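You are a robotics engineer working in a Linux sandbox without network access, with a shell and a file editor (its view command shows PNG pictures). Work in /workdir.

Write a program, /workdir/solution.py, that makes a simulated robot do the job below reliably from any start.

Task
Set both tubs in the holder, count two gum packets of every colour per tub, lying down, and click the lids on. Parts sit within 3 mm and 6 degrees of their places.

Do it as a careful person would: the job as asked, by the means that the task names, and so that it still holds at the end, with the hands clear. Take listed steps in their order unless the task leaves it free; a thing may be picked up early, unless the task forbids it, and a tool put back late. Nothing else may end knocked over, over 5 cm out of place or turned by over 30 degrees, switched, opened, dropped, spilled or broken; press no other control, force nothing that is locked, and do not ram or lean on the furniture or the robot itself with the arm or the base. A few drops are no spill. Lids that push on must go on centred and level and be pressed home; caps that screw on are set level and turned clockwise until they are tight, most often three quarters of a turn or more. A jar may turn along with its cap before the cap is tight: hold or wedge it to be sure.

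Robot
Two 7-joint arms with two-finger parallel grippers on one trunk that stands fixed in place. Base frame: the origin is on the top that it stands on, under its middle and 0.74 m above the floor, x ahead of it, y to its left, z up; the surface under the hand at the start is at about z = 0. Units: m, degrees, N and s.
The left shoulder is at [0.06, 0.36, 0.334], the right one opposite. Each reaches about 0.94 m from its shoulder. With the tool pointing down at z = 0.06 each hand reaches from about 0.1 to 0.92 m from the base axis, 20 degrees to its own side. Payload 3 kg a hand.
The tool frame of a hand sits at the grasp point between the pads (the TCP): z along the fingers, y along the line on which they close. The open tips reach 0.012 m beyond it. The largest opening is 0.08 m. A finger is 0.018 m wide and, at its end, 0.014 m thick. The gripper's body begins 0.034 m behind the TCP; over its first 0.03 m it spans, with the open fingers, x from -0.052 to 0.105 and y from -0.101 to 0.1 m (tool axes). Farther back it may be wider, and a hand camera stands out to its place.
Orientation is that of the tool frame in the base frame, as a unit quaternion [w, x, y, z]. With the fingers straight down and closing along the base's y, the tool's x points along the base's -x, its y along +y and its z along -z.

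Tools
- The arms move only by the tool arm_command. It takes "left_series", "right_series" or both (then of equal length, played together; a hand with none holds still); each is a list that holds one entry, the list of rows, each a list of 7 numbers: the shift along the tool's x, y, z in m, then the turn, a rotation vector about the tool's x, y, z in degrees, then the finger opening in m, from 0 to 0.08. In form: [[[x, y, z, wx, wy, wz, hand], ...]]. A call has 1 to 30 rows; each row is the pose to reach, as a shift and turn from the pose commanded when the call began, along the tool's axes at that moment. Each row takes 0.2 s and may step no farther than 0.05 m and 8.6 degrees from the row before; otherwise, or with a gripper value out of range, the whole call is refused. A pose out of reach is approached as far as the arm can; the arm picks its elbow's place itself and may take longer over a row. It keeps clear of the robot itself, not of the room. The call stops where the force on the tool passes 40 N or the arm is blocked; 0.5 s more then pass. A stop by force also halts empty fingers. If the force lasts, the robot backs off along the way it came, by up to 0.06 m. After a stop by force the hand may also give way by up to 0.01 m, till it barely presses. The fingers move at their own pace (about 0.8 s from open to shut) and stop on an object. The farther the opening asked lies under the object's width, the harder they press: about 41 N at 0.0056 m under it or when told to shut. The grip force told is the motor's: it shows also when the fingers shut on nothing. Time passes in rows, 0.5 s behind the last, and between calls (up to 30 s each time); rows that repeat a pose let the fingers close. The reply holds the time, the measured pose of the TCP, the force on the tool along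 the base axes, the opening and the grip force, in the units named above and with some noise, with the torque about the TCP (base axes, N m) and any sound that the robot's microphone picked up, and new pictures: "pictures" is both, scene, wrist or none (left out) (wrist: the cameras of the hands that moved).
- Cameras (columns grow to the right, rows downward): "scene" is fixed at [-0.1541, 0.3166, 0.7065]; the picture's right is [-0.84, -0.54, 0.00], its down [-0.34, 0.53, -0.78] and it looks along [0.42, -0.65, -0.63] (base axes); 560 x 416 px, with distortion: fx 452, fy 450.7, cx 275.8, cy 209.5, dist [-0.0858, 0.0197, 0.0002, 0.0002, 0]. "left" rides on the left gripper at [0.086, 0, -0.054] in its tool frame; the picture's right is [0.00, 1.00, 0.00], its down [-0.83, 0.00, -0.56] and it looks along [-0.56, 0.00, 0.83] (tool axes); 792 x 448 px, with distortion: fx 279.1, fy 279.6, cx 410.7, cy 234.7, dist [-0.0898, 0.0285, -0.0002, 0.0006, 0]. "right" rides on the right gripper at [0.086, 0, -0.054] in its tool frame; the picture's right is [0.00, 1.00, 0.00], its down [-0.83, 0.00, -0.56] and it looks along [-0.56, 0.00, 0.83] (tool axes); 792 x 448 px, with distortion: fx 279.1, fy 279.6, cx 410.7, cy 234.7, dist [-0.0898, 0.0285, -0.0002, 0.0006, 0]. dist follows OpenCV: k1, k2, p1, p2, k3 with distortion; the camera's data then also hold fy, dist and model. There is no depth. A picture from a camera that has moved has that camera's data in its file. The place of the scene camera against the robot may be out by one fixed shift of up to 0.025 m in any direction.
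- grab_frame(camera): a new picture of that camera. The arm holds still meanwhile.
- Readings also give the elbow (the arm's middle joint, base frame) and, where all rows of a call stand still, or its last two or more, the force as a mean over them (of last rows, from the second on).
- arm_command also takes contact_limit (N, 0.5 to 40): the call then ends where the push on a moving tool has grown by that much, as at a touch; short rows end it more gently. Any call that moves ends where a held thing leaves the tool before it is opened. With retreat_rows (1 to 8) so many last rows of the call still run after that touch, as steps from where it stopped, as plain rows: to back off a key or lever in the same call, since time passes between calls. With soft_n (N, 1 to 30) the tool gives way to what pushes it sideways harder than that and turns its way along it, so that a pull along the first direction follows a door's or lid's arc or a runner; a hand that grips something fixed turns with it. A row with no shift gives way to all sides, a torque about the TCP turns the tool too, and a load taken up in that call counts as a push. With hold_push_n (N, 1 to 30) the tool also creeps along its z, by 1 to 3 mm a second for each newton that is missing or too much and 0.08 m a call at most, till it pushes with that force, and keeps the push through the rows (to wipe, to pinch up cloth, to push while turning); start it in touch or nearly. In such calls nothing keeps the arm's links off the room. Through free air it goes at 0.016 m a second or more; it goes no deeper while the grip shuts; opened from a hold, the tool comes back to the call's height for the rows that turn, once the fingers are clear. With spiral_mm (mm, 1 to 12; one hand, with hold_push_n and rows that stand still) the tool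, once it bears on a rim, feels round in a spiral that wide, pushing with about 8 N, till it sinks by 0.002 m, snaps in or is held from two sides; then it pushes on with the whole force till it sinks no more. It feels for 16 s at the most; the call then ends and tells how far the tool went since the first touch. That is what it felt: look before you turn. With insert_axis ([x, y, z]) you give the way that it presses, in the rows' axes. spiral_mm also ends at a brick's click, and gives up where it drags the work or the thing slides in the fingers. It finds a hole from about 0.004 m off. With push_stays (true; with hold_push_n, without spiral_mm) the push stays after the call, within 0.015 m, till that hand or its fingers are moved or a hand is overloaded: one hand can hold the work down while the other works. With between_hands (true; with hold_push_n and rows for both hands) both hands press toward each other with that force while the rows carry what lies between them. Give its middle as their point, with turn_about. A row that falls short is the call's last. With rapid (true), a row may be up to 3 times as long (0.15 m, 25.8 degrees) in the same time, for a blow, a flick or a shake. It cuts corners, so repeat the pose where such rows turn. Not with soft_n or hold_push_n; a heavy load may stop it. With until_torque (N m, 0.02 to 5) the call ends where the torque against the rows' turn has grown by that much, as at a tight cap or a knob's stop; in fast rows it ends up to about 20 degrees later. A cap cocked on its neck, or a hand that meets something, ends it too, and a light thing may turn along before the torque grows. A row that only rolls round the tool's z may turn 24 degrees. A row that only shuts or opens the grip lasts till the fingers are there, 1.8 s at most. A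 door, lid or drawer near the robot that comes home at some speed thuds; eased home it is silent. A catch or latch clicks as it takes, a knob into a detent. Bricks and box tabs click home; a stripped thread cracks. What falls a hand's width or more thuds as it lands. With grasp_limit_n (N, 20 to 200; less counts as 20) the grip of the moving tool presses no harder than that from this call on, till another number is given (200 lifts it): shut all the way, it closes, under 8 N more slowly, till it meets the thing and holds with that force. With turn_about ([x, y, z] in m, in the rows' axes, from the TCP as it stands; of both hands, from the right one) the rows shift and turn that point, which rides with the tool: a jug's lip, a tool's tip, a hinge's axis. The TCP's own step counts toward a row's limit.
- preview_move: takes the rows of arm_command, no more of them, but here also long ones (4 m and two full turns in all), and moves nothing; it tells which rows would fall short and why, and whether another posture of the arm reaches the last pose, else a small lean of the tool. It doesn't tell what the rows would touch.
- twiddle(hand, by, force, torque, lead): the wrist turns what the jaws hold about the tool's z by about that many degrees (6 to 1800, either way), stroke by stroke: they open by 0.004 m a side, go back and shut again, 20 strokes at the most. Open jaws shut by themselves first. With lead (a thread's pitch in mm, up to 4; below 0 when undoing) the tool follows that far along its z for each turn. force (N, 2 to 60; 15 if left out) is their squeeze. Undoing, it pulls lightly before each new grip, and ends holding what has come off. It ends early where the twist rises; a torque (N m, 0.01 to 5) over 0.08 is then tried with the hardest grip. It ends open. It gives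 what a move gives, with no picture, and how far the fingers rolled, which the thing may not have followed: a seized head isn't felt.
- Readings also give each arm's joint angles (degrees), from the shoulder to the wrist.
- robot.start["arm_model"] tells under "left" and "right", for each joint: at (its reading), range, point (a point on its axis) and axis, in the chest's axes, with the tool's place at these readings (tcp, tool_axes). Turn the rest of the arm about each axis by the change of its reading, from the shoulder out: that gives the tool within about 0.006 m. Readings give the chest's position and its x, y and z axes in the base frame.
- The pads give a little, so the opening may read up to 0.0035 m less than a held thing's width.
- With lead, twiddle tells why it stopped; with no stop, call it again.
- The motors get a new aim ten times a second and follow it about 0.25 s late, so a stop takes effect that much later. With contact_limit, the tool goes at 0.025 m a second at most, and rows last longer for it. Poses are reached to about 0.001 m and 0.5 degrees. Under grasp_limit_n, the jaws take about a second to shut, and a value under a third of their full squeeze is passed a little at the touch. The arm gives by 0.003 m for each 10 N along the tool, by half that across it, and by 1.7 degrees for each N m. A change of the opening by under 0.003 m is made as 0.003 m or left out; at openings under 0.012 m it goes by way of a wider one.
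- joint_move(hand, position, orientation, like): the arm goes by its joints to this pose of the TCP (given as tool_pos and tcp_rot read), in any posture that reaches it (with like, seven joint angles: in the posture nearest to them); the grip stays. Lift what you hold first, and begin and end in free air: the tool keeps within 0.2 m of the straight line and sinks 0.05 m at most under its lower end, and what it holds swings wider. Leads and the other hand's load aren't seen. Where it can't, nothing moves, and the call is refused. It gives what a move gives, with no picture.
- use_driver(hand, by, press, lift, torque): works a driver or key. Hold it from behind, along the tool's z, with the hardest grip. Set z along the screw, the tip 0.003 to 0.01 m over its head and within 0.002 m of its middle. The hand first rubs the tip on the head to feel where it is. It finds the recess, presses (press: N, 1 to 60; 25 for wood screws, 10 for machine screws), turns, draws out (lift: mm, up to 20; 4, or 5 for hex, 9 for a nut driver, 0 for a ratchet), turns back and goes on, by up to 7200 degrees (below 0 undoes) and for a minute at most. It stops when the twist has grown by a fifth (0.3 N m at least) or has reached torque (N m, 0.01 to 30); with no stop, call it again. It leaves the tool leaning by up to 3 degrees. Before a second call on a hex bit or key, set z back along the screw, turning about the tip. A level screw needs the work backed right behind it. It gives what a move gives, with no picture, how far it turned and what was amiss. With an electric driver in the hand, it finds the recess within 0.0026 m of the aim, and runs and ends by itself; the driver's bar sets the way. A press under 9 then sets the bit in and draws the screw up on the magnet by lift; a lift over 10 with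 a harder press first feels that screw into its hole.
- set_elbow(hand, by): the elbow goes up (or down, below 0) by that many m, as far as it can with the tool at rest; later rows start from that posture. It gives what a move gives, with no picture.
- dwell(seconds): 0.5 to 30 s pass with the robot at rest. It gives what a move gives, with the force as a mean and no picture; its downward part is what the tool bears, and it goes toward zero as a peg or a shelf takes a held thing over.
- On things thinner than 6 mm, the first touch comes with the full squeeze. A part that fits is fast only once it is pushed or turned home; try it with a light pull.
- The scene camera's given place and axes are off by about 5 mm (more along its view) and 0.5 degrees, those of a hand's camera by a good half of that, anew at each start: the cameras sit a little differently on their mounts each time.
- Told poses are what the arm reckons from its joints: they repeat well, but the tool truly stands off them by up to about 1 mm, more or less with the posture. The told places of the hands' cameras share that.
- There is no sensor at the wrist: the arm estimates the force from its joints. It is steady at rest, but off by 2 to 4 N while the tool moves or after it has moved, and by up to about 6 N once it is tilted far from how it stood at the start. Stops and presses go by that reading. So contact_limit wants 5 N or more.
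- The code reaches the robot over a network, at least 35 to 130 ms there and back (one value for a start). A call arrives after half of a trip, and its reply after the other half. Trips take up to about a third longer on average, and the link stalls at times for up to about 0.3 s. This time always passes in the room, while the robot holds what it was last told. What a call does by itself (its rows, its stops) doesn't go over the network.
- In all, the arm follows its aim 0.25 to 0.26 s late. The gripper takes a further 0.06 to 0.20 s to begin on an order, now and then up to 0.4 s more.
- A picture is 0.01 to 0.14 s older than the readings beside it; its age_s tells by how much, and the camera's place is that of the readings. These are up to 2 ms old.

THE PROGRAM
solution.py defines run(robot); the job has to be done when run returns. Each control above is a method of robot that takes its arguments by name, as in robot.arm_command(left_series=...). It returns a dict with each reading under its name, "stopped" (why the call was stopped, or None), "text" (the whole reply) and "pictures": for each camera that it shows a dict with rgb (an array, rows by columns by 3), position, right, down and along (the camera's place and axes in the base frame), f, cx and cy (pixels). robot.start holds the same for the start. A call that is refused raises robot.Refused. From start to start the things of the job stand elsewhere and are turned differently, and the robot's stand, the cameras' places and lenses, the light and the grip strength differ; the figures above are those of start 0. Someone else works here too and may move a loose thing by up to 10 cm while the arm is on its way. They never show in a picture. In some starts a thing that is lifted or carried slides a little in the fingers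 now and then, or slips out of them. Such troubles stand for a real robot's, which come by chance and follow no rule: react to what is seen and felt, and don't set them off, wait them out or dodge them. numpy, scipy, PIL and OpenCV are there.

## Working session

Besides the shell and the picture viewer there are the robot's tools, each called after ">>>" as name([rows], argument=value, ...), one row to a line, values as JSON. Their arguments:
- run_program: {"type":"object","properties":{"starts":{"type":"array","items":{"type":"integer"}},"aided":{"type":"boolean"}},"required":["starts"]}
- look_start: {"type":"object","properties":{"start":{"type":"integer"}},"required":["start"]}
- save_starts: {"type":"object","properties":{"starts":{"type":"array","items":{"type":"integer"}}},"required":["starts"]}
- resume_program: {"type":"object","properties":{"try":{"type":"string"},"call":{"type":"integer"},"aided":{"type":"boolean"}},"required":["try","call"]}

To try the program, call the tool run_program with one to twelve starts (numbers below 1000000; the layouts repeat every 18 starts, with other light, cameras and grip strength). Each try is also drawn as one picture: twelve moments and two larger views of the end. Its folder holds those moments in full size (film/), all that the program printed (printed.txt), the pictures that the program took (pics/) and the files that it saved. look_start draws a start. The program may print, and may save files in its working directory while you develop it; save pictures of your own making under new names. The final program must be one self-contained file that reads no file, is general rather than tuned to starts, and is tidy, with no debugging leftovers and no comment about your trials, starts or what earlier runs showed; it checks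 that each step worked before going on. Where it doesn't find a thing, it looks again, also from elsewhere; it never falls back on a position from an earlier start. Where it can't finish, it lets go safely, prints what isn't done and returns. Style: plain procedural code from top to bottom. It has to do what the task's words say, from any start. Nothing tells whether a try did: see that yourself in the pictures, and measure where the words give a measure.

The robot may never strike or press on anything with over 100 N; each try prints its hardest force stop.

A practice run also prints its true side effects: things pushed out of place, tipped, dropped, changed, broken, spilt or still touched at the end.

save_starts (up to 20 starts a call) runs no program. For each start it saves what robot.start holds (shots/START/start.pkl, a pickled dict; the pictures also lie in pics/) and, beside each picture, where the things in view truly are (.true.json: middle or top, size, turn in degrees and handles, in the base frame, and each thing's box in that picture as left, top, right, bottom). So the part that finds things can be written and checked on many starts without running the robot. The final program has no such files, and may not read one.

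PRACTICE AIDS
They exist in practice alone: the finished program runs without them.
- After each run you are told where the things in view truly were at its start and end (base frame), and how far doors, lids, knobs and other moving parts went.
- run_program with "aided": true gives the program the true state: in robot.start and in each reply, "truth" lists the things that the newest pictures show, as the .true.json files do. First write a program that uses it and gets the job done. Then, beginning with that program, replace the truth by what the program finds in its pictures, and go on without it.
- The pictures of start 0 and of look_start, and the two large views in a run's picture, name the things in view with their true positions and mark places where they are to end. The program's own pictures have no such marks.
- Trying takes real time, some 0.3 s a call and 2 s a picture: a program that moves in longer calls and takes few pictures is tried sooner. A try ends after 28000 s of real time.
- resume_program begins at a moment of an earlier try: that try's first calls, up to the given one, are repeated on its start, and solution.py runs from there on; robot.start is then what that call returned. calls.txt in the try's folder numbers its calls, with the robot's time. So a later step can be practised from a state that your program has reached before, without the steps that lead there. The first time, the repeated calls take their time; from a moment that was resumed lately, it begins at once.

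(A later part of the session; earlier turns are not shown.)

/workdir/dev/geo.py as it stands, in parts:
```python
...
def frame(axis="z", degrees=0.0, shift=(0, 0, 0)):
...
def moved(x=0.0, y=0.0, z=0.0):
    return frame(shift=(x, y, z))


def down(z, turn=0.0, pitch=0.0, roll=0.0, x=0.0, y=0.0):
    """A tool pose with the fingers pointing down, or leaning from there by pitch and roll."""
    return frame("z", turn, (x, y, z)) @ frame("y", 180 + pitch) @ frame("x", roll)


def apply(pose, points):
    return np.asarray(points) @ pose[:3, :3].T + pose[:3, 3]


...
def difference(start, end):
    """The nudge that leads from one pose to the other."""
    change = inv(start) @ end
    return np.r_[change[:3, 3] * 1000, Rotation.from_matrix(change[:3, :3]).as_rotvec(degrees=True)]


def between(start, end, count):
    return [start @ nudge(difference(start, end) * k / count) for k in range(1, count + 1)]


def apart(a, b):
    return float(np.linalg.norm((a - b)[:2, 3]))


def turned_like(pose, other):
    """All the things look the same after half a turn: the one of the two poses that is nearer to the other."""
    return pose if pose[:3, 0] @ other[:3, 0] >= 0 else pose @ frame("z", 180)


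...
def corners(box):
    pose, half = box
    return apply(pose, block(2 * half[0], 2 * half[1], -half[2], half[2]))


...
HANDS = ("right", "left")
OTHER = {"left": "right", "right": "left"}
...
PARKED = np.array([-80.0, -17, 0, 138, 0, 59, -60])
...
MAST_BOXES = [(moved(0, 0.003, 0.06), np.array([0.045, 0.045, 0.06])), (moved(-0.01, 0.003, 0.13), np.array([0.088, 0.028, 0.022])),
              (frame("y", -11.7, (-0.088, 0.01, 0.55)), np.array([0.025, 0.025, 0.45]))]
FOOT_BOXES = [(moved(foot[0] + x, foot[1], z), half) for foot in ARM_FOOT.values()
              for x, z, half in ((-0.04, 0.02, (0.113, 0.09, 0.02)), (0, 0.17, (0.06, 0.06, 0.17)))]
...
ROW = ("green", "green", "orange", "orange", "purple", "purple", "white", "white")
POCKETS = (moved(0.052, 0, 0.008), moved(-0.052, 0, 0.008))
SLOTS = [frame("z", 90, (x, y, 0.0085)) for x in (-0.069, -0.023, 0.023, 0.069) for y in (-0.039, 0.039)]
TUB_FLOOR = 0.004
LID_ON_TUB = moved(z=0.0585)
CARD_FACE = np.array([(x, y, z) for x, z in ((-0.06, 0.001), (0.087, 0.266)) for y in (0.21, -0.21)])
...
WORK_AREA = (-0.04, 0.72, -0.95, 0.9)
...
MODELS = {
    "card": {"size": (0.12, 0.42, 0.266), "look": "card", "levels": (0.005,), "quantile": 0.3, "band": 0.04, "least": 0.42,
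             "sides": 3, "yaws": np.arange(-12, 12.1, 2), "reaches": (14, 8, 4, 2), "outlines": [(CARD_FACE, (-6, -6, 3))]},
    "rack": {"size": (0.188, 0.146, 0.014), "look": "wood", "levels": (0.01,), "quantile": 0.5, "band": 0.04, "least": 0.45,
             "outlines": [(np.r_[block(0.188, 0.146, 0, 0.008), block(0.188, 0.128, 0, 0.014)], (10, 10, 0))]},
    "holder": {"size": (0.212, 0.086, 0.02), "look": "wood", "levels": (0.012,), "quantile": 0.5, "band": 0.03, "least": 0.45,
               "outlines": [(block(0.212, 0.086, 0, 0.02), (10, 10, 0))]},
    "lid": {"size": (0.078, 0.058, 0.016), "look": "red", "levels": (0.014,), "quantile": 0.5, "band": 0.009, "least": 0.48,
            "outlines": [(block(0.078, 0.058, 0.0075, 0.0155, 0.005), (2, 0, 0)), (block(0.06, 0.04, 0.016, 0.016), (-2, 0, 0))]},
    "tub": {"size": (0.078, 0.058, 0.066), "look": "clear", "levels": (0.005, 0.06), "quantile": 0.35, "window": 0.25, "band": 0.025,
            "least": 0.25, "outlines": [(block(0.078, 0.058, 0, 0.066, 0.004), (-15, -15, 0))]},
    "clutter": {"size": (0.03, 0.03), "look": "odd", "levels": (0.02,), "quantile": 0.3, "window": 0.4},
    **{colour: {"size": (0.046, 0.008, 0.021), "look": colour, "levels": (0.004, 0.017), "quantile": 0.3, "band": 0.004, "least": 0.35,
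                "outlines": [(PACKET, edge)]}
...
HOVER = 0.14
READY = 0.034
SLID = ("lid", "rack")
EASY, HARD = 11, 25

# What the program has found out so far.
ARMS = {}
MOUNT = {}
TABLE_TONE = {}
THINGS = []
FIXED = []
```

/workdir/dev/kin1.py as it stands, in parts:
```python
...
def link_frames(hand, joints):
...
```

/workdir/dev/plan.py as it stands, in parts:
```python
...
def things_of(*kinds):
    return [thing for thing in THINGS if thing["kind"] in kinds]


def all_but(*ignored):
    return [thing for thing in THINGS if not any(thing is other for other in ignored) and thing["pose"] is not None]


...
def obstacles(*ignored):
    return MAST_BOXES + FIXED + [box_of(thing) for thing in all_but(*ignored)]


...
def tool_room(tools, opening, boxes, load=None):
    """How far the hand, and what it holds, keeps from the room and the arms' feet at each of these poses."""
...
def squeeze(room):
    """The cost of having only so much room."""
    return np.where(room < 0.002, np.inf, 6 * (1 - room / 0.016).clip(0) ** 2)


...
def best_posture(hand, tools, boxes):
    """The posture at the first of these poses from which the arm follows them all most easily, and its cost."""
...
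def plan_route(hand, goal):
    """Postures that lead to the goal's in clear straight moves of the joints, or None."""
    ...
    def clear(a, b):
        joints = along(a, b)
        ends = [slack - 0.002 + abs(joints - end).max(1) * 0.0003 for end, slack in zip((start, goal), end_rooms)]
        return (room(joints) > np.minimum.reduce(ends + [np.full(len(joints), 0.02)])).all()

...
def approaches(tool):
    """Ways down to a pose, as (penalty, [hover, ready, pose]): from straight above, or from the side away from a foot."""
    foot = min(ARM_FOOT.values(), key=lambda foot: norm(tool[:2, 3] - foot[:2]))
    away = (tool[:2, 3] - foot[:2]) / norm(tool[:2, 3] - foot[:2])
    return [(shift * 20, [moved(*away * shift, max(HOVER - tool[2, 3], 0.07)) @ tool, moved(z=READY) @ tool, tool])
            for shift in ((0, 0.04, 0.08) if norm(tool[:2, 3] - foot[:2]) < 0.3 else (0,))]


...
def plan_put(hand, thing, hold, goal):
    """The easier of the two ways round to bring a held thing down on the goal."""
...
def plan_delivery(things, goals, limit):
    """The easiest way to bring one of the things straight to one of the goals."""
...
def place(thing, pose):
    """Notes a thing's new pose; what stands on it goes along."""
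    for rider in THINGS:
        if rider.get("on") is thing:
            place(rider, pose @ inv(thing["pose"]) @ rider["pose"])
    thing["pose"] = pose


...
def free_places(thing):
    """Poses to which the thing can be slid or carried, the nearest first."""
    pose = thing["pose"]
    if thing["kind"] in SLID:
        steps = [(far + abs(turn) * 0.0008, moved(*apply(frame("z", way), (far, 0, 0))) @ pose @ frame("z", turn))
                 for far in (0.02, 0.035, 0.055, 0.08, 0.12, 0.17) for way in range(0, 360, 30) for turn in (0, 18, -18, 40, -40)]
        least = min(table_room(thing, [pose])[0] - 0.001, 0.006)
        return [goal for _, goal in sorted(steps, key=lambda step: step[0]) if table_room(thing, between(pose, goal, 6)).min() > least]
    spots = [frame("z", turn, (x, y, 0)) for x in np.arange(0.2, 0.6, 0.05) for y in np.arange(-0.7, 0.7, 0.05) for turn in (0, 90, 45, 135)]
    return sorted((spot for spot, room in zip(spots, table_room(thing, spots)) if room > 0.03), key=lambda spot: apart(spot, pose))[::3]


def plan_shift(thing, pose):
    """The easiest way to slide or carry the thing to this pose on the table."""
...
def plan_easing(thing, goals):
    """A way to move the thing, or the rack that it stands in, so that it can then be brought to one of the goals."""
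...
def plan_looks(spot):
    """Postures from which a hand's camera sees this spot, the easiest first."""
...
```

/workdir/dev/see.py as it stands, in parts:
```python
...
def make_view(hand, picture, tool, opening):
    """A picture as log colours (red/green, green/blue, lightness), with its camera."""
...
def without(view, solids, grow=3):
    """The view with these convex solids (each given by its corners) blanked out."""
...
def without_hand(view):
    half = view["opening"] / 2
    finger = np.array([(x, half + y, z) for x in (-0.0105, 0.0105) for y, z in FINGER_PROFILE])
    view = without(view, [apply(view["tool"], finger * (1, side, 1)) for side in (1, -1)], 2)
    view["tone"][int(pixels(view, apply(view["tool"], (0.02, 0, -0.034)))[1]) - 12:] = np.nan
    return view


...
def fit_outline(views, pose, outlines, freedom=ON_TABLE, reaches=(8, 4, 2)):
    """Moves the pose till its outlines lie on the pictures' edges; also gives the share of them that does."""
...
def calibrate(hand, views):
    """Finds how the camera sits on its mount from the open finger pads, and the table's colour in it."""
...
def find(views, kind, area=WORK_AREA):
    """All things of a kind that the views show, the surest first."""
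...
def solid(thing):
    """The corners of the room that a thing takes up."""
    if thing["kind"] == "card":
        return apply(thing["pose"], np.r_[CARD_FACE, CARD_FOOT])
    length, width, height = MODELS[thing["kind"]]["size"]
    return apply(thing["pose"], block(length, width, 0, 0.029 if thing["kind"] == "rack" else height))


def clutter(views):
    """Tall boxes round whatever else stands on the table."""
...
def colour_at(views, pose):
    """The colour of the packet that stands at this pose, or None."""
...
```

```bash
cd /workdir; python3 - <<'E'
s=open('dev/plan.py').read()
s=s.replace('''        steps = [(far + abs(turn) * 0.0008, moved(*apply(frame("z", way), (far, 0, 0))) @ pose @ frame("z", turn))
                 for far in (0.02, 0.035, 0.055, 0.08, 0.12, 0.17) for way in range(0, 360, 30) for turn in (0, 18, -18, 40, -40)]
''','''        steps = [(abs(far - 0.033) + abs(turn) * 0.0008, moved(*apply(frame("z", way), (far, 0, 0))) @ pose @ frame("z", turn))
                 for far in (0.02, 0.033, 0.055, 0.08, 0.12, 0.17) for way in range(0, 360, 30) for turn in (0, 18, -18, 40, -40)]
''')
s=s.replace('np.where(room < 0.002, np.inf','np.where(room < 0.003, np.inf')
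open('dev/plan.py','w').write(s)
g=open('dev/geo.py').read()
g=g.replace('EASY, HARD = 11, 25','EASY, HARD = 15, 25')
g=g.replace('ARMS = {}\n','LINK = {}\nARMS = {hand: {"order": 0.08, "load": None} for hand in HANDS}\n')
open('dev/geo.py','w').write(g)
E
cat > dev/job.py <<'E'


# ---------------------------------------------------------------- moving

class Setback(Exception):
    """A step did not work as planned."""


def note(reply):
    for hand, arm in ARMS.items():
        w, *vector = reply[hand + "_tcp_rot"]
        arm["tool"] = moved(*reply[hand + "_tool_pos"])
        arm["tool"][:3, :3] = Rotation.from_quat([*vector, w]).as_matrix()
        arm.update(joints=np.array(reply[hand + "_joint angles"], float), opening=reply[hand + "_opening"], force=reply[hand + "_ft_force"])
        arm.setdefault("aim", arm["tool"])
    LINK["reply"] = reply


def check_load(hand):
    arm = ARMS[hand]
    if arm["load"] and not 0.6 * arm["load"]["width"] < arm["opening"] + 0.001 < arm["load"]["width"] + 0.005:
        thing, arm["load"] = arm["load"]["thing"], None
        thing.update(pose=None, near=arm["tool"])
        raise Setback(f"the {thing['kind']} is not in the {hand} hand")


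def glide(hand, *stops, opening=None, step=0.03, rest=0, **options):
    """Moves the tool in straight lines through the stops; tells whether it got to the last."""
    arm = ARMS[hand]
    arm["order"] = arm["order"] if opening is None else opening
    poses = []
    for start, end in zip((arm["aim"],) + stops, stops or (arm["aim"],)):
        change = difference(start, end)
        poses += between(start, end, int(max(norm(change[:3]) / 1000 / step, norm(change[3:]) / 6)) + 1)
    poses += poses[-1:] * rest
    for first in range(0, len(poses), 30):
        batch = poses[first:first + 30]
        rows = [[*(difference(arm["aim"], pose) / (1000, 1000, 1000, 1, 1, 1)).tolist(), arm["order"]] for pose in batch]
        note(LINK["robot"].arm_command(**{hand + "_series": [rows]}, **options))
        short = LINK["reply"]["stopped"] or "out of reach" in LINK["reply"]["text"] or "hold_push_n" in options
        arm["aim"] = arm["tool"] if short else batch[-1]
        check_load(hand)
        if short:
            return False
    return True


def go(hand, *stops, **options):
    if not glide(hand, *stops, **options):
        raise Setback(f"the {hand} hand was held up")


def travel(hand, joints):
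    """Brings the arm to this posture, with the other one out of the way."""
    if abs(ARMS[hand]["joints"] - joints).max() < 4:
        return
    if joints is not PARKED:
        travel(OTHER[hand], PARKED)
    route = plan_route(hand, joints)
    if route is None:
        raise Setback(f"the {hand} arm has no clear way")
    for via in route:
        tool = link_frames(hand, via)[-1][0]
        *vector, w = Rotation.from_matrix(tool[:3, :3]).as_quat().tolist()
        try:
            note(LINK["robot"].joint_move(hand=hand, position=tool[:3, 3].tolist(), orientation=[w, *vector], like=via.tolist()))
        except LINK["robot"].Refused as refusal:
            raise Setback(f"the {hand} arm refuses the way") from refusal
        ARMS[hand]["aim"] = ARMS[hand]["tool"] if LINK["reply"]["stopped"] else tool
        check_load(hand)
        if LINK["reply"]["stopped"]:
            raise Setback(f"the {hand} arm was held up")


def rise(hand, height=HOVER):
    """Lifts the hand straight up; near an arm's foot it also backs away from it."""
    tool = ARMS[hand]["aim"]
    if tool[2, 3] < height - 0.005:
        ways = [[ready, moved(z=height - hover[2, 3]) @ hover] for _, (hover, ready, _) in approaches(tool)]
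        ways = [way[1:] if height - tool[2, 3] < READY else way for way in ways]
        glide(hand, *max(ways, key=lambda way: min(tool_room(way[-1:], ARMS[hand]["opening"], MAST_BOXES)[0], 0.01)))


def let_go(hand, opening):
    ARMS[hand]["load"] = None
    glide(hand, opening=opening, rest=1)


# ---------------------------------------------------------------- looking

def snap(hand, opening=None):
    glide(hand, opening=opening, rest=1, pictures="wrist")
    arm = ARMS[hand]
    arm["aim"] = arm["tool"]
    return make_view(hand, LINK["reply"]["pictures"][hand], arm["tool"], arm["opening"])


def bare(view):
    """The view without the robot."""
    return without(without_hand(view), [corners(box) for box in MAST_BOXES + FOOT_BOXES])


def look(hand, opening=None):
    return bare(snap(hand, opening))


def survey(x, pitch):
    """Pictures of the whole table from high up."""
    views = []
    for hand, y in (("left", 0.68), ("left", 0.42), ("left", 0.14), ("right", -0.12), ("right", -0.4), ("right", -0.68)):
        joints, cost = best_posture(hand, [down(0.44, 0, pitch, x=x, y=y)], obstacles())
        if np.isfinite(cost):
            travel(hand, joints)
            views.append(snap(hand, 0.08))
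    for hand in HANDS:
        if hand not in MOUNT:
            calibrate(hand, views)
    return [bare(view) for view in views]


def around(pose, reach=0.15):
    return pose[0, 3] - reach, pose[0, 3] + reach, pose[1, 3] - reach, pose[1, 3] + reach


def is_other(thing, pose):
    """Whether a thing that shows at this pose is another one of the kind, which is known already."""
    gap = 0.015 if thing["kind"] in ROW else 0.04
    return any(other["kind"] == thing["kind"] and apart(other["pose"], pose) < gap for other in all_but(thing))


def refit(thing, views, search_too=True):
    """Brings the thing's pose up to date from these views; tells whether they show it."""
    model = MODELS[thing["kind"]]
    pose, support = fit_outline(views, thing["pose"], model["outlines"], reaches=(10, 5, 2))
    if support < model["close"] and search_too:
        for found in find(views, thing["kind"], around(thing["pose"])):
            other, better = fit_outline(views, found["pose"], model["outlines"], reaches=(4, 2))
            if better > support and not is_other(thing, other):
                pose, support = turned_like(other, thing["pose"]), better
    if support >= model["close"]:
        place(thing, pose)
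    return support >= model["close"]


def close_views(spot, count=3):
    """Views of a spot from near by, from one side after another."""
    for hand, joints in plan_looks(spot)[:count]:
        try:
            travel(hand, joints)
        except Setback:
            continue
        yield look(hand, 0.08)


def read_rack(rack):
    """Finds the rack's exact pose and the colours of the packets in it."""
    views = []
    for view in close_views(rack["pose"]):
        if refit(rack, [view]):
            views.append(view)
            colours = [colour_at(views, rack["pose"] @ slot) for slot in SLOTS]
            if all(colours):
                break
    if views:
        THINGS.extend({"kind": colour, "pose": rack["pose"] @ slot, "on": rack} for colour, slot in zip(colours, SLOTS) if colour)
        rack["home"] = rack["pose"]
    return bool(views)


def find_everything():
    views = []
    for x, pitch in ((0.36, 22), (0.3, 35), (0.42, 10)):
        views += survey(x, pitch)
        THINGS.clear()
        masked, spare = views, {}
        for kind, count in (("card", 2), ("rack", 2), ("holder", 1), ("lid", 2), ("tub", 2)):
            found = find(masked, kind)
            THINGS.extend(found[:count])
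            spare[kind] = found[count:]
            masked = [without(view, [solid(thing) for thing in found[:count]], 1) for view in masked]
        wall = max([solid(card)[:, 0].max() for card in things_of("card")], default=WORK_AREA[1])
        FIXED[:] = clutter(masked) + [(moved(wall + 0.1, 0, 0.5), np.array([0.1, 2, 1]))]
        for thing in things_of("tub"):
            while not any(refit(thing, [view]) for view in close_views(thing["pose"], 2)):
                if not spare["tub"]:
                    THINGS[:] = all_but(thing)
                    break
                thing.update(spare["tub"].pop(0))
        if len(things_of("rack", "holder", "lid", "tub")) == 7 and all(read_rack(rack) for rack in things_of("rack")):
            holder, = things_of("holder")
            holder["pose"] = turned_like(holder["pose"], frame("z", 90))
            if any(refit(holder, [view]) for view in close_views(holder["pose"])):
                return
    raise Setback("not all the parts are to be seen")


def find_again(thing):
    """Looks for a thing that is not where it was: round that place first, then all over the table."""
    near = thing["near"]
    thing.update(pose=None, on=None, failed=[])
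    for views in itertools.chain(([view] for view in close_views(near)), (survey(*way) for way in ((0.36, 22), (0.3, 35)))):
        for found in find(views, thing["kind"], around(near, 0.2) if len(views) == 1 else WORK_AREA):
            if not is_other(thing, found["pose"]):
                thing["pose"] = found["pose"]
                return
    THINGS[:] = [other for other in THINGS if other is not thing]
    raise Setback(f"a {thing['kind']} is lost")


# ---------------------------------------------------------------- taking and moving things

def sight(thing, views):
    """Checks the thing's pose from the hand that is to take it."""
    before = thing["pose"]
    if thing.get("on"):
        refit(thing["on"], views)
    if not refit(thing, views):
        thing.update(pose=None, near=before)
        raise Setback(f"a {thing['kind']} is not where it was")
    change = difference(before, thing["pose"])
    if norm(change[:3]) > 12 or norm(change[3:]) > 12:
        thing["failed"] = []
        raise Setback(f"a {thing['kind']} has been moved")


def come_down(way):
    """Brings the fingers to just above the planned grip, and gives that grip's pose as the camera has it."""
    thing, hand, grip = way["thing"], way["hand"], way["grip"]
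    thing.setdefault("failed", []).append(way["name"])
    travel(hand, way["joints"])
    sight(thing, [look(hand, grip["opening"])])
    go(hand, moved(z=READY) @ thing["pose"] @ grip["tool"])
    sight(thing, [look(hand)])
    tool = thing["pose"] @ grip["tool"]
    if tool_room([tool], grip["opening"], obstacles(thing))[0] < 0:
        raise Setback(f"there is no room at the {thing['kind']}")
    return tool


def take(way):
    thing, hand, grip = way["thing"], way["hand"], way["grip"]
    tool = come_down(way)
    go(hand, moved(z=0.022) @ tool, tool, step=0.006, rest=1, contact_limit=8)
    glide(hand, opening=0, grasp_limit_n=25)
    if abs(ARMS[hand]["opening"] + 0.0005 - grip["width"]) > 0.003:
        glide(hand, opening=grip["opening"])
        raise Setback(f"the grip on the {thing['kind']} missed")
    ARMS[hand]["load"] = {"thing": thing, "hold": grip["hold"], "width": grip["width"]}
    thing.update(pose=None, on=None, failed=[])
    go(hand, moved(z=0.012) @ tool, step=0.006)
    rise(hand, max(HOVER, tool[2, 3] + 0.05))


def bring_over(hand, goal):
    """Carries the load to above the goal; gives the pose of the tool that puts it there."""
    load = ARMS[hand]["load"]
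    way = plan_put(hand, load["thing"], load["hold"], goal)
    if not np.isfinite(way["cost"]):
        raise Setback(f"the {load['thing']['kind']} can't be brought to its place")
    travel(hand, way["joints"])
    view = look(hand)
    measure_hold(load, view)
    return goal["pose"] @ frame("z", way["turn"]) @ inv(load["hold"])


def measure_hold(load, view):
    pass


def set_down(hand, pose, opening):
    """Puts the load on the bare table."""
    thing = ARMS[hand]["load"]["thing"]
    tool = bring_over(hand, {"pose": pose, "touches": [], "opening": opening, "hover": HOVER})
    go(hand, moved(z=0.012) @ tool)
    glide(hand, tool, step=0.003, rest=1, contact_limit=6)
    let_go(hand, opening)
    thing["pose"] = pose
    rise(hand)


def shift(way):
    """Moves a thing to another place on the table."""
    thing, hand, grip = way["thing"], way["hand"], way["grip"]
    if thing["kind"] not in SLID:
        take(way)
        return set_down(hand, way["to"], grip["opening"])
    tool = come_down(way)
    go(hand, moved(z=0.006) @ tool)
    if glide(hand, moved(z=-0.008) @ tool, step=0.002, contact_limit=6):
        raise Setback(f"the fingers did not meet the {thing['kind']}")
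    end = way["to"] @ grip["tool"]
    glide(hand, moved(z=ARMS[hand]["aim"][2, 3] - end[2, 3]) @ end, step=0.008, hold_push_n=9)
    place(thing, ARMS[hand]["tool"] @ inv(tool) @ thing["pose"])
    place(thing, frame("z", np.degrees(np.arctan2(*thing["pose"][1::-1, 0])), (*thing["pose"][:2, 3], 0)))
    rise(hand)
    refit(thing, [look(hand)])
    thing["failed"] = []


def fetch(kind, goals):
    """Takes a thing of this kind for one of the goals, first moving it if it is hard to get at."""
    for _ in range(4):
        for thing in THINGS:
            if thing["pose"] is None:
                find_again(thing)
        things = [thing for thing in things_of(kind) if "goal" not in thing]
        way = plan_delivery(things, goals, EASY)
        easing = None if way else next(filter(None, (plan_easing(thing, goals) for thing in things)), None)
        if not easing:
            break
        shift(easing)
    way = way or plan_delivery(things, goals, HARD)
    if not way:
        raise Setback(f"no {kind} can be reached")
    take(way)
    return way["hand"], way["thing"], way["goal"]


def recover():
    """After a setback: the hands come clear, and what they hold goes back on the table."""
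    for hand, arm in ARMS.items():
        try:
            rise(hand, HOVER + 0.01)
            if arm["load"]:
                thing, hold = arm["load"]["thing"], arm["load"]["hold"]
                thing["pose"] = arm["tool"] @ hold
                spots, thing["pose"] = free_places({**thing, "kind": "tub"}), None
                opening = min(arm["load"]["width"] + 0.02, 0.08)
                for spot in spots:
                    if plan_put(hand, thing, hold, {"pose": spot, "touches": [], "opening": opening, "hover": HOVER})["cost"] < 6:
                        set_down(hand, spot, opening)
                        break
        except Setback as setback:
            print("Setback:", setback)


def keep_trying(step, *details):
    for _ in range(6):
        try:
            step(*details)
            return True
        except Setback as setback:
            print("Setback:", setback)
            recover()
    return False


# ---------------------------------------------------------------- the steps of the job

def seat_tub():
    holder, = things_of("holder")
    filled = [tub["goal"]["pocket"] for tub in things_of("tub") if "goal" in tub]
    goals = [{"pose": holder["pose"] @ POCKETS[k], "pocket": k, "touches": [holder], "opening": 0.08, "hover": 0.15} for k in (0, 1) if k not in filled]
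    hand, tub, goal = fetch("tub", goals)
    tool = bring_over(hand, goal)
    go(hand, moved(z=0.022) @ tool, rest=2)
    glide(hand, moved(z=-0.006) @ tool, step=0.003, contact_limit=7)
    if ARMS[hand]["tool"][2, 3] > tool[2, 3] + 0.006:
        glide(hand, rest=2, hold_push_n=9, spiral_mm=5, insert_axis=(-tool[2, :3]).tolist())
    if ARMS[hand]["tool"][2, 3] > tool[2, 3] + 0.006:
        raise Setback("the tub does not go into its pocket")
    let_go(hand, 0.08)
    tub.update(pose=goal["pose"], goal=goal, packets=[])
    rise(hand, 0.16)
    look(hand)


def add_packet(tub, colour, strokes):
    """Lowers a packet into the tub, and with it pushes those that are there along to make the row."""
    goal = {"pose": tub["pose"] @ frame("z", 90, (0, 0, PACKET_LIFT)), "touches": things_of("holder", "tub"), "opening": 0.012, "hover": 0.125}
    hand, packet, goal = fetch(colour, [goal])
    tool = bring_over(hand, goal)
    stops = [moved(*tub["pose"][:3, 0] * stroke / 1000) @ tool for stroke in strokes]
    go(hand, moved(z=0.068) @ stops[0], rest=1)
    go(hand, moved(z=0.02) @ stops[0], step=0.012, contact_limit=10)
    go(hand, *stops, step=0.004, contact_limit=12)
    side = np.clip(strokes[-1], -6, 6)
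    go(hand, moved(*tub["pose"][:3, 0] * side / 1000 + (0, 0, 0.006)) @ tool, step=0.004, rest=1)
    let_go(hand, 0.012)
    THINGS[:] = [thing for thing in THINGS if thing is not packet]
    tub["packets"].append(colour)
    rise(hand, 0.125)
    look(hand, 0.028)


def close_tub():
    tubs = [tub for tub in things_of("tub") if len(tub["packets"]) == len(ROW) and not tub.get("closed")]
    goals = [{"pose": tub["pose"] @ LID_ON_TUB, "tub": tub, "touches": things_of("holder", "tub"), "opening": 0.08, "hover": 0.135} for tub in tubs]
    hand, lid, goal = fetch("lid", goals)
    tool = bring_over(hand, goal)
    go(hand, moved(z=0.018) @ tool, rest=2)
    glide(hand, moved(z=-0.002) @ tool, step=0.002, contact_limit=6)
    let_go(hand, 0.08)
    lid["pose"] = moved(z=0.004) @ goal["pose"]
    go(hand, moved(z=0.05) @ tool)
    look(hand)
    tips = moved(*(goal["pose"] - tool)[:2, 3], 0.0275 + goal["pose"][2, 3] - tool[2, 3]) @ tool
    go(hand, moved(z=0.016) @ tips, opening=0, rest=5)
    glide(hand, moved(z=-0.004) @ tips, step=0.002, contact_limit=5)
    unloaded = ARMS[hand]["force"][2]
    for _ in range(8):
        if "snap" in LINK["reply"]["text"] or ARMS[hand]["force"][2] > 25:
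            break
        glide(hand, moved(z=-0.0015) @ ARMS[hand]["aim"], rest=2)
    clicked = "snap" in LINK["reply"]["text"]
    rise(hand, 0.15)
    look(hand, 0.08)
    if not clicked:
        raise Setback("the lid did not click")
    lid.update(pose=goal["pose"], goal=goal)
    goal["tub"]["closed"] = True


def tidy_rack(rack):
    """Slides a rack back that had to be moved far."""
    change = difference(rack["home"], rack["pose"])
    if norm(change[:3]) > 40 or norm(change[3:]) > 24:
        ways = (plan_shift(rack, pose) for pose in between(rack["pose"], rack["home"], 4)[:0:-1])
        way = next(filter(None, ways), None)
        if not way:
            raise Setback("a rack can't be slid back")
        shift(way)
        tidy_rack(rack)


def do_job():
    """Gives what could not be done."""
    for hand in HANDS:
        glide(hand, moved(z=max(0.42 - ARMS[hand]["aim"][2, 3], 0)) @ ARMS[hand]["aim"])
    if not keep_trying(find_everything):
        return ["the parts were not all found; nothing is packed"]
    if not (keep_trying(seat_tub) and keep_trying(seat_tub)):
        return ["a tub is not in the holder; nothing is packed"]
    undone = []
    for tub in things_of("tub"):
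        undone += [f"a {ROW[k]} packet is missing from a tub" for k, strokes in FILLING if not keep_trying(add_packet, tub, ROW[k], strokes)]
    undone += ["a lid is not on" for tub in things_of("tub") if len(tub["packets"]) < len(ROW) or not keep_trying(close_tub)]
    return undone + ["a rack is out of place" for rack in things_of("rack") if not keep_trying(tidy_rack, rack)]


def run(robot):
    LINK["robot"] = robot
    note(robot.start)
    undone = do_job()
    for hand in HANDS:
        let_go(hand, 0.08)
        keep_trying(travel, hand, PARKED)
    print("Not done: " + "; ".join(undone) if undone else "Both tubs are filled and closed.")
E
python3 - <<'E'
g=open('/workdir/dev/geo.py').read()
g=g.replace('TUB_FLOOR = 0.004\n','''PACKET_LIFT = 0.013
# The order in which the places of the row are filled, and the strokes along the tub (mm) that each packet makes.
FILLING = ((0, (6.8,)), (1, (-4, 6.8)), (2, (-4, 6.8)), (7, (-4, 6.8, -6.8)), (6, (4, -6.8)), (5, (4, -6.8)), (3, (4, -6.8, 6)), (4, (-4,)))
''')
g=g.replace('"least": 0.45,','"least": 0.45, "close": 0.45,').replace('"least": 0.48,','"least": 0.48, "close": 0.5,').replace('"least": 0.25,','"least": 0.25, "close": 0.3,').replace('"least": 0.35,','"least": 0.35, "close": 0.35,')
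open('/workdir/dev/geo.py','w').write(g)
open('/workdir/dev/head.py','w').write('''import itertools

import cv2
import numpy as np
from numpy.linalg import inv, norm
from scipy.optimize import least_squares
from scipy.spatial.transform import Rotation
''')
E
cat > dev/debug.py <<'E'


# ================================================================ development only
import pickle, time, sys, os, traceback
_LOG = open("log.txt", "w"); _REC = open("rec.pkl", "wb"); _VIEWS = open("views.pkl", "wb")
_D = {"calls": 0, "pics": 0, "truth": None, "t0": time.time(), "setbacks": []}
np.set_printoptions(precision=4, suppress=True, linewidth=200)
def log(*a): print(*a, file=_LOG, flush=True)
def _p(T):
    if T is None: return "None"
    return "(%.4f %.4f %.4f y%.1f)" % (*T[:3, 3], np.degrees(np.arctan2(T[1, 0], T[0, 0])) % 180)
def _true(kind, T):
    key = "packet" if kind in ROW else {"rack": "tray"}.get(kind, kind)
    c = [t for t in _D["truth"] or [] if key in t["name"].split()[-1]]
    if not c or T is None: return ""
    mid = apply(T, (0, 0, MODELS[kind]["size"][2] / 2))
    t = min(c, key=lambda t: norm(mid - t["centre"]))
    return "err[%.1f %.1f %.1f mm %.1f deg tilt %s]" % (*((mid - t["centre"]) * 1000), (np.degrees(np.arctan2(T[1, 0], T[0, 0])) - t["yaw"] + 90) % 180 - 90, t.get("tilt"))
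class _Proxy:
    def __init__(s, r): s.r = r; s.Refused = r.Refused; s.start = r.start; s.keep("start", {}, r.start)
    def keep(s, name, kw, r):
        r = dict(r); pics = r.get("pictures") or {}
        r["pictures"] = {k: {**p, "rgb": cv2.imencode(".png", p["rgb"])[1]} for k, p in pics.items()}
        pickle.dump((name, kw, r), _REC); _REC.flush()
        if pics and r.get("truth"): _D["truth"] = r["truth"]
    def __getattr__(s, name):
        def call(**kw):
            f = sys._getframe(1); who = []
            while f and len(who) < 2:
                if f.f_code.co_name not in ("glide", "go", "call", "wrapped", "look", "<genexpr>", "<listcomp>"): who.append(f.f_code.co_name)
                f = f.f_back
            _D["calls"] += 1
            try: r = getattr(s.r, name)(**kw)
            except s.Refused as e:
                log(_D["calls"], name, "REFUSED", e, kw if name == "joint_move" else ""); pickle.dump((name, kw, str(e)), _REC); raise
            s.keep(name, kw, r)
            h = kw.get("hand") or ("left" if "left_series" in kw else "right")
            extra = {k[:40]: str(v)[:90] for k, v in r.items() if k not in ("text", "t", "pictures", "truth", "stopped", "chest position", "chest axes") and not k.startswith(("left_", "right_"))}
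            off = "" if name != "joint_move" else "like-off %.0f" % abs(np.array(kw["like"]) - r[h + "_joint angles"]).max()
            log(_D["calls"], "t%.0f" % r["t"], "<".join(who), name[:5], h[0], r[h + "_tool_pos"], "F", r[h + "_ft_force"], "op", r[h + "_opening"],
                np.round(r[h + "_joint angles"]).astype(int).tolist(), off, ("STOP " + r["stopped"][:110]) if r["stopped"] else "", extra or "")
            return r
        return call
def _wrap(name, after=None, before=None):
    f = globals()[name]
    def wrapped(*a, **k):
        t = time.process_time(); b = before and before(*a, **k); r = f(*a, **k)
        if after: after(r, time.process_time() - t, b, *a, **k)
        return r
    globals()[name] = wrapped
def _snap(v, dt, b, hand, *a):
    _D["pics"] += 1; v["id"] = _D["calls"]
    load = ARMS[hand]["load"]; f = sys._getframe(2); who = []
    while f and len(who) < 5: who.append(f.f_code.co_name); f = f.f_back
    pickle.dump({"id": v["id"], "hand": hand, "tool": v["tool"], "opening": v["opening"], "who": who, "mount": dict(MOUNT), "table": dict(TABLE_TONE), "fixed": list(FIXED),
                 "things": [{"kind": t["kind"], "pose": t["pose"], "on": bool(t.get("on")), "packets": list(t.get("packets", []))} for t in THINGS],
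                 "load": load and {"kind": load["thing"]["kind"], "hold": load["hold"]}}, _VIEWS); _VIEWS.flush()
    if "add_packet" in who[:3] and _D["truth"]:
        for tub in things_of("tub"):
            I = inv(tub["pose"]); P = [(apply(I, t["centre"]) * 1000, t) for t in _D["truth"] if "packet" in t["name"]]
            log("     in tub", sorted((round(p[0]), round(p[1]), round(p[2]), round((t["yaw"] - np.degrees(np.arctan2(I[0, 1], I[0, 0]))) % 180 - 90), t.get("tilt")) for p, t in P if abs(p[0]) < 40 and abs(p[1]) < 30 and p[2] < 70))
    if load and _D["truth"]: log("     hold", _true(load["thing"]["kind"], v["tool"] @ load["hold"]))
_wrap("snap", _snap)
_wrap("fit_outline", lambda r, *a, **k: _D.__setitem__("sup", _D.get("sup", []) + [round(r[1], 2)]))
def _refit(r, dt, b, thing, views, *a, **k):
    log("     refit", thing["kind"], r, _D["sup"], _p(thing["pose"]), "moved %.1f" % (1000 * apart(b, thing["pose"])), _true(thing["kind"], thing["pose"]), "%.1fs" % dt)
_wrap("refit", _refit, lambda thing, *a, **k: (_D.__setitem__("sup", []), thing["pose"])[1])
def _way(w): return w and (w["thing"]["kind"], _p(w["thing"]["pose"]), w["name"], round(w["cost"], 1), _p(w.get("to")))
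_wrap("come_down", None, lambda w: log("== come_down", _way(w)))
_wrap("plan_easing", lambda r, dt, *a: log("== easing", _way(r), "%.0fs" % dt))
_wrap("plan_route", lambda r, dt, *a: (dt > 1.5 or r is None) and log("     route", r and len(r), "%.1fs" % dt, ARMS[a[1]]["joints"], a[2]))
_wrap("find_everything", lambda *a: [log("  ", t["kind"], _p(t["pose"]), round(t.get("sure", 0), 2)) for t in THINGS])
for _n in ("seat_tub", "add_packet", "close_tub", "find_again", "recover"):
    _wrap(_n, None, lambda *a, n=_n: log("=====", n, *[x for x in a if not isinstance(x, dict)]))
_print = print
def print(*a, **k):
    if k: return _print(*a, **k)
    _print("!!!!!", *a, file=_LOG, flush=True)
    if a[0] == "Setback:":
        _D["setbacks"].append("%d %s" % (_D["calls"], a[1]))
        if len(_D["setbacks"]) > MAX_SETBACKS: raise KeyboardInterrupt
    else: _print(*a)
MAX_SETBACKS = 14
_run = run
def run(robot):
    try: _run(_Proxy(robot))
    except BaseException:
        log(traceback.format_exc()); _print(traceback.format_exc()[-300:])
    _print("calls", _D["calls"], "pics", _D["pics"], "real %.0fs cpu %.0fs" % (time.time() - _D["t0"], time.process_time()), "setbacks", len(_D["setbacks"]), _D["setbacks"][:4])
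E
cat > dev/build.sh <<'E'
#!/bin/bash
cd /workdir; cat dev/head.py dev/geo.py dev/kin1.py dev/see.py dev/plan.py dev/job.py > solution.py
[ "$1" = final ] || cat dev/debug.py >> solution.py
python3 -c "import ast;ast.parse(open('solution.py').read())" && wc solution.py
E
chmod +x dev/build.sh; dev/build.sh; python3 -c "
import json;d=json.load(open('shots/5/pics/000_scene.true.json'));print({t['name'] for t in d['things']}); print(d['things'][0])"; python3 -m pyflakes solution.py 2>&1 | head
```

```text
 1341  8500 66888 solution.py
{'thick gum packet', 'clear gum tub'}
{'name': 'clear gum tub', 'centre': [0.362, 0.022, 0.033], 'size': [0.078, 0.058, 0.066], 'yaw': -7.0, 'tilt': 0, 'foot_top_z': [0.0, 0.066], 'box': [228, 133, 258, 177]}
python3.13: No module named pyflakes
```

>>> run_program(starts=[11,2,5], aided=true)

```text
start 11: the program ran to its end; ended at 661 s after 351 calls; force stops 0; side effects: none; picture: runs/011_start11/film.png
truly, at the start (base frame, m): clear gum tub middle [0.403, 0.188, 0.033], turned 33.0 degrees; thick gum packet middle [0.268, -0.247, 0.019], turned -7.0 degrees; thick gum packet middle [0.263, -0.293, 0.019], turned -7.0 degrees; thick gum packet middle [0.17, 0.142, 0.019], turned -8.0 degrees; thick gum packet middle [0.261, 0.222, 0.019], turned -8.0 degrees; thick gum packet middle [0.254, 0.176, 0.019], turned -8.0 degrees; thick gum packet middle [0.248, 0.131, 0.019], turned -8.0 degrees; thick gum packet middle [0.191, 0.279, 0.019], turned -8.0 degrees; thick gum packet middle [0.184, 0.233, 0.019], turned -8.0 degrees; clear gum tub middle [0.194, -0.029, 0.033], turned 40.0 degrees; thick gum packet middle [0.252, -0.384, 0.019], turned -7.0 degrees; thick gum packet middle [0.329, -0.394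, 0.019], turned -7.0 degrees; thick gum packet middle [0.346, -0.257, 0.019], turned -7.0 degrees; thick gum packet middle [0.34, -0.303, 0.019], turned -7.0 degrees; thick gum packet middle [0.257, -0.339, 0.019], turned -7.0 degrees; thick gum packet middle [0.335, -0.348, 0.019], turned -7.0 degrees
truly, at the end (base frame, m): clear gum tub middle [0.32, -0.081, 0.041], turned 90.0 degrees; thick gum packet middle [0.206, -0.1, 0.011], turned 0.0 degrees; thick gum packet middle [0.263, -0.293, 0.019], turned -7.0 degrees; thick gum packet middle [0.17, 0.143, 0.019], turned -8.0 degrees; thick gum packet middle [0.261, 0.223, 0.019], turned -9.0 degrees; thick gum packet middle [0.254, 0.178, 0.019], turned -8.0 degrees; thick gum packet middle [0.248, 0.132, 0.019], turned -8.0 degrees; thick gum packet middle [0.191, 0.28, 0.019], turned -8.0 degrees; thick gum packet middle [0.184, 0.234, 0.019], turned -8.0 degrees; clear gum tub middle [0.32, 0.022, 0.041], turned -89.0 degrees; thick gum packet middle [0.252, -0.385, 0.019], turned -7.0 degrees; thick gum packet middle [0.329, -0.394, 0.019], turned -7.0 degrees; thick gum packet middle [0.319, -0.067, 0.023], turned 0.0 degrees; thick gum packet middle [0.34, -0.303, 0.019], turned -7.0 degrees; thick gum packet middle [0.257, -0.339, 0.019], turned -7.0 degrees; thick gum packet middle [0.335, -0.348, 0.019], turned -7.0 degrees
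le "solution.py", line 1147, in keep_trying
    print("Setback:", setback)
    ~~~~~^^^^^^^^^^^^^^^^^^^^^
  File "solution.py", line 1333, in print
    if len(_D["setbacks"]) > MAX_SETBACKS: raise KeyboardInterrupt
                                           ^^^^^^^^^^^^^^^^^^^^^^^
KeyboardInterrupt

calls 351 pics 83 real 880s cpu 31s setbacks 15 ['77 the left hand was held up', '96 the left hand was held up', '114 the left hand was held up', '133 the left hand was held up']

start 2: the program ran to its end; ended at 20 s after 13 calls; force stops 6, the hardest at 44 N; side effects: none; picture: runs/011_start2/film.png
truly, at the start (base frame, m): clear gum tub middle [0.524, 0.272, 0.033], turned 173.0 degrees; thick gum packet middle [0.33, -0.244, 0.019], turned -36.0 degrees; thick gum packet middle [0.303, -0.282, 0.019], turned -36.0 degrees; thick gum packet middle [0.239, 0.216, 0.019], turned -11.0 degrees; thick gum packet middle [0.334, 0.291, 0.019], turned -11.0 degrees; thick gum packet middle [0.325, 0.245, 0.019], turned -11.0 degrees; thick gum packet middle [0.316, 0.2, 0.019], turned -11.0 degrees; thick gum packet middle [0.266, 0.351, 0.019], turned -11.0 degrees; thick gum packet middle [0.257, 0.306, 0.019], turned -11.0 degrees; clear gum tub middle [0.428, -0.064, 0.033], turned 151.0 degrees; thick gum packet middle [0.25, -0.357, 0.019], turned -36.0 degrees; thick gum packet middle [0.314, -0.402, 0.019], turned -36.0 degrees; thick gum packet middle [0.394, -0.29, 0.019], turned -36.0 degrees; thick gum packet middle [0.367, -0.327, 0.019], turned -36.0 degrees; thick gum packet middle [0.277, -0.319, 0.019], turned -36.0 degrees; thick gum packet middle [0.34, -0.365, 0.019], turned -36.0 degrees
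truly, at the end (base frame, m): clear gum tub middle [0.524, 0.272, 0.033], turned 173.0 degrees; thick gum packet middle [0.33, -0.244, 0.019], turned -36.0 degrees; thick gum packet middle [0.303, -0.282, 0.019], turned -36.0 degrees; thick gum packet middle [0.239, 0.216, 0.019], turned -11.0 degrees; thick gum packet middle [0.334, 0.291, 0.019], turned -11.0 degrees; thick gum packet middle [0.325, 0.245, 0.019], turned -11.0 degrees; thick gum packet middle [0.316, 0.2, 0.019], turned -11.0 degrees; thick gum packet middle [0.266, 0.351, 0.019], turned -11.0 degrees; thick gum packet middle [0.257, 0.306, 0.019], turned -11.0 degrees; clear gum tub middle [0.428, -0.064, 0.033], turned 151.0 degrees; thick gum packet middle [0.25, -0.357, 0.019], turned -36.0 degrees; thick gum packet middle [0.314, -0.402, 0.019], turned -36.0 degrees; thick gum packet middle [0.394, -0.29, 0.019], turned -36.0 degrees; thick gum packet middle [0.367, -0.327, 0.019], turned -36.0 degrees; thick gum packet middle [0.277, -0.319, 0.019], turned -36.0 degrees; thick gum packet middle [0.34, -0.365, 0.019], turned -36.0 degrees
Not done: the parts were not all found; nothing is packed
calls 13 pics 0 real 20s cpu 1s setbacks 6 ['3 the right arm was held up', '4 the right arm was held up', '5 the right arm was held up', '6 the right arm was held up']

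start 5: the program ran to its end; ended at 98 s after 50 calls; force stops 0; side effects: none; picture: runs/011_start5/film.png
truly, at the start (base frame, m): clear gum tub middle [0.362, 0.022, 0.033], turned -7.0 degrees; thick gum packet middle [0.208, -0.215, 0.019], turned -10.0 degrees; thick gum packet middle [0.2, -0.261, 0.019], turned -10.0 degrees; thick gum packet middle [0.254, 0.156, 0.019], turned 1.0 degrees; thick gum packet middle [0.331, 0.249, 0.019], turned 1.0 degrees; thick gum packet middle [0.331, 0.203, 0.019], turned 1.0 degrees; thick gum packet middle [0.332, 0.157, 0.019], turned 1.0 degrees; thick gum packet middle [0.252, 0.294, 0.019], turned 1.0 degrees; thick gum packet middle [0.253, 0.248, 0.019], turned 1.0 degrees; clear gum tub middle [0.473, -0.271, 0.033], turned -84.0 degrees; thick gum packet middle [0.184, -0.351, 0.019], turned -10.0 degrees; thick gum packet middle [0.261, -0.365, 0.019], turned -10.0 degrees; thick gum packet middle [0.285, -0.229, 0.019], turned -10.0 degrees; thick gum packet middle [0.277, -0.274, 0.019], turned -10.0 degrees; thick gum packet middle [0.192, -0.306, 0.019], turned -10.0 degrees; thick gum packet middle [0.269, -0.319, 0.019], turned -10.0 degrees
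truly, at the end (base frame, m): clear gum tub middle [0.367, 0.022, 0.033], turned -6.0 degrees; thick gum packet middle [0.208, -0.215, 0.019], turned -10.0 degrees; thick gum packet middle [0.2, -0.261, 0.019], turned -10.0 degrees; thick gum packet middle [0.254, 0.156, 0.019], turned 1.0 degrees; thick gum packet middle [0.331, 0.249, 0.019], turned 1.0 degrees; thick gum packet middle [0.331, 0.203, 0.019], turned 1.0 degrees; thick gum packet middle [0.332, 0.157, 0.019], turned 1.0 degrees; thick gum packet middle [0.252, 0.294, 0.019], turned 1.0 degrees; thick gum packet middle [0.253, 0.248, 0.019], turned 1.0 degrees; clear gum tub middle [0.271, 0.022, 0.041], turned -90.0 degrees; thick gum packet middle [0.184, -0.351, 0.019], turned -10.0 degrees; thick gum packet middle [0.261, -0.365, 0.019], turned -10.0 degrees; thick gum packet middle [0.285, -0.229, 0.019], turned -10.0 degrees; thick gum packet middle [0.277, -0.274, 0.019], turned -10.0 degrees; thick gum packet middle [0.192, -0.306, 0.019], turned -10.0 degrees; thick gum packet middle [0.269, -0.319, 0.019], turned -10.0 degrees
Not done: a tub is not in the holder; nothing is packed
calls 50 pics 15 real 104s cpu 10s setbacks 6 ['46 no tub can be reached', '46 no tub can be reached', '46 no tub can be reached', '46 no tub can be reached']
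```

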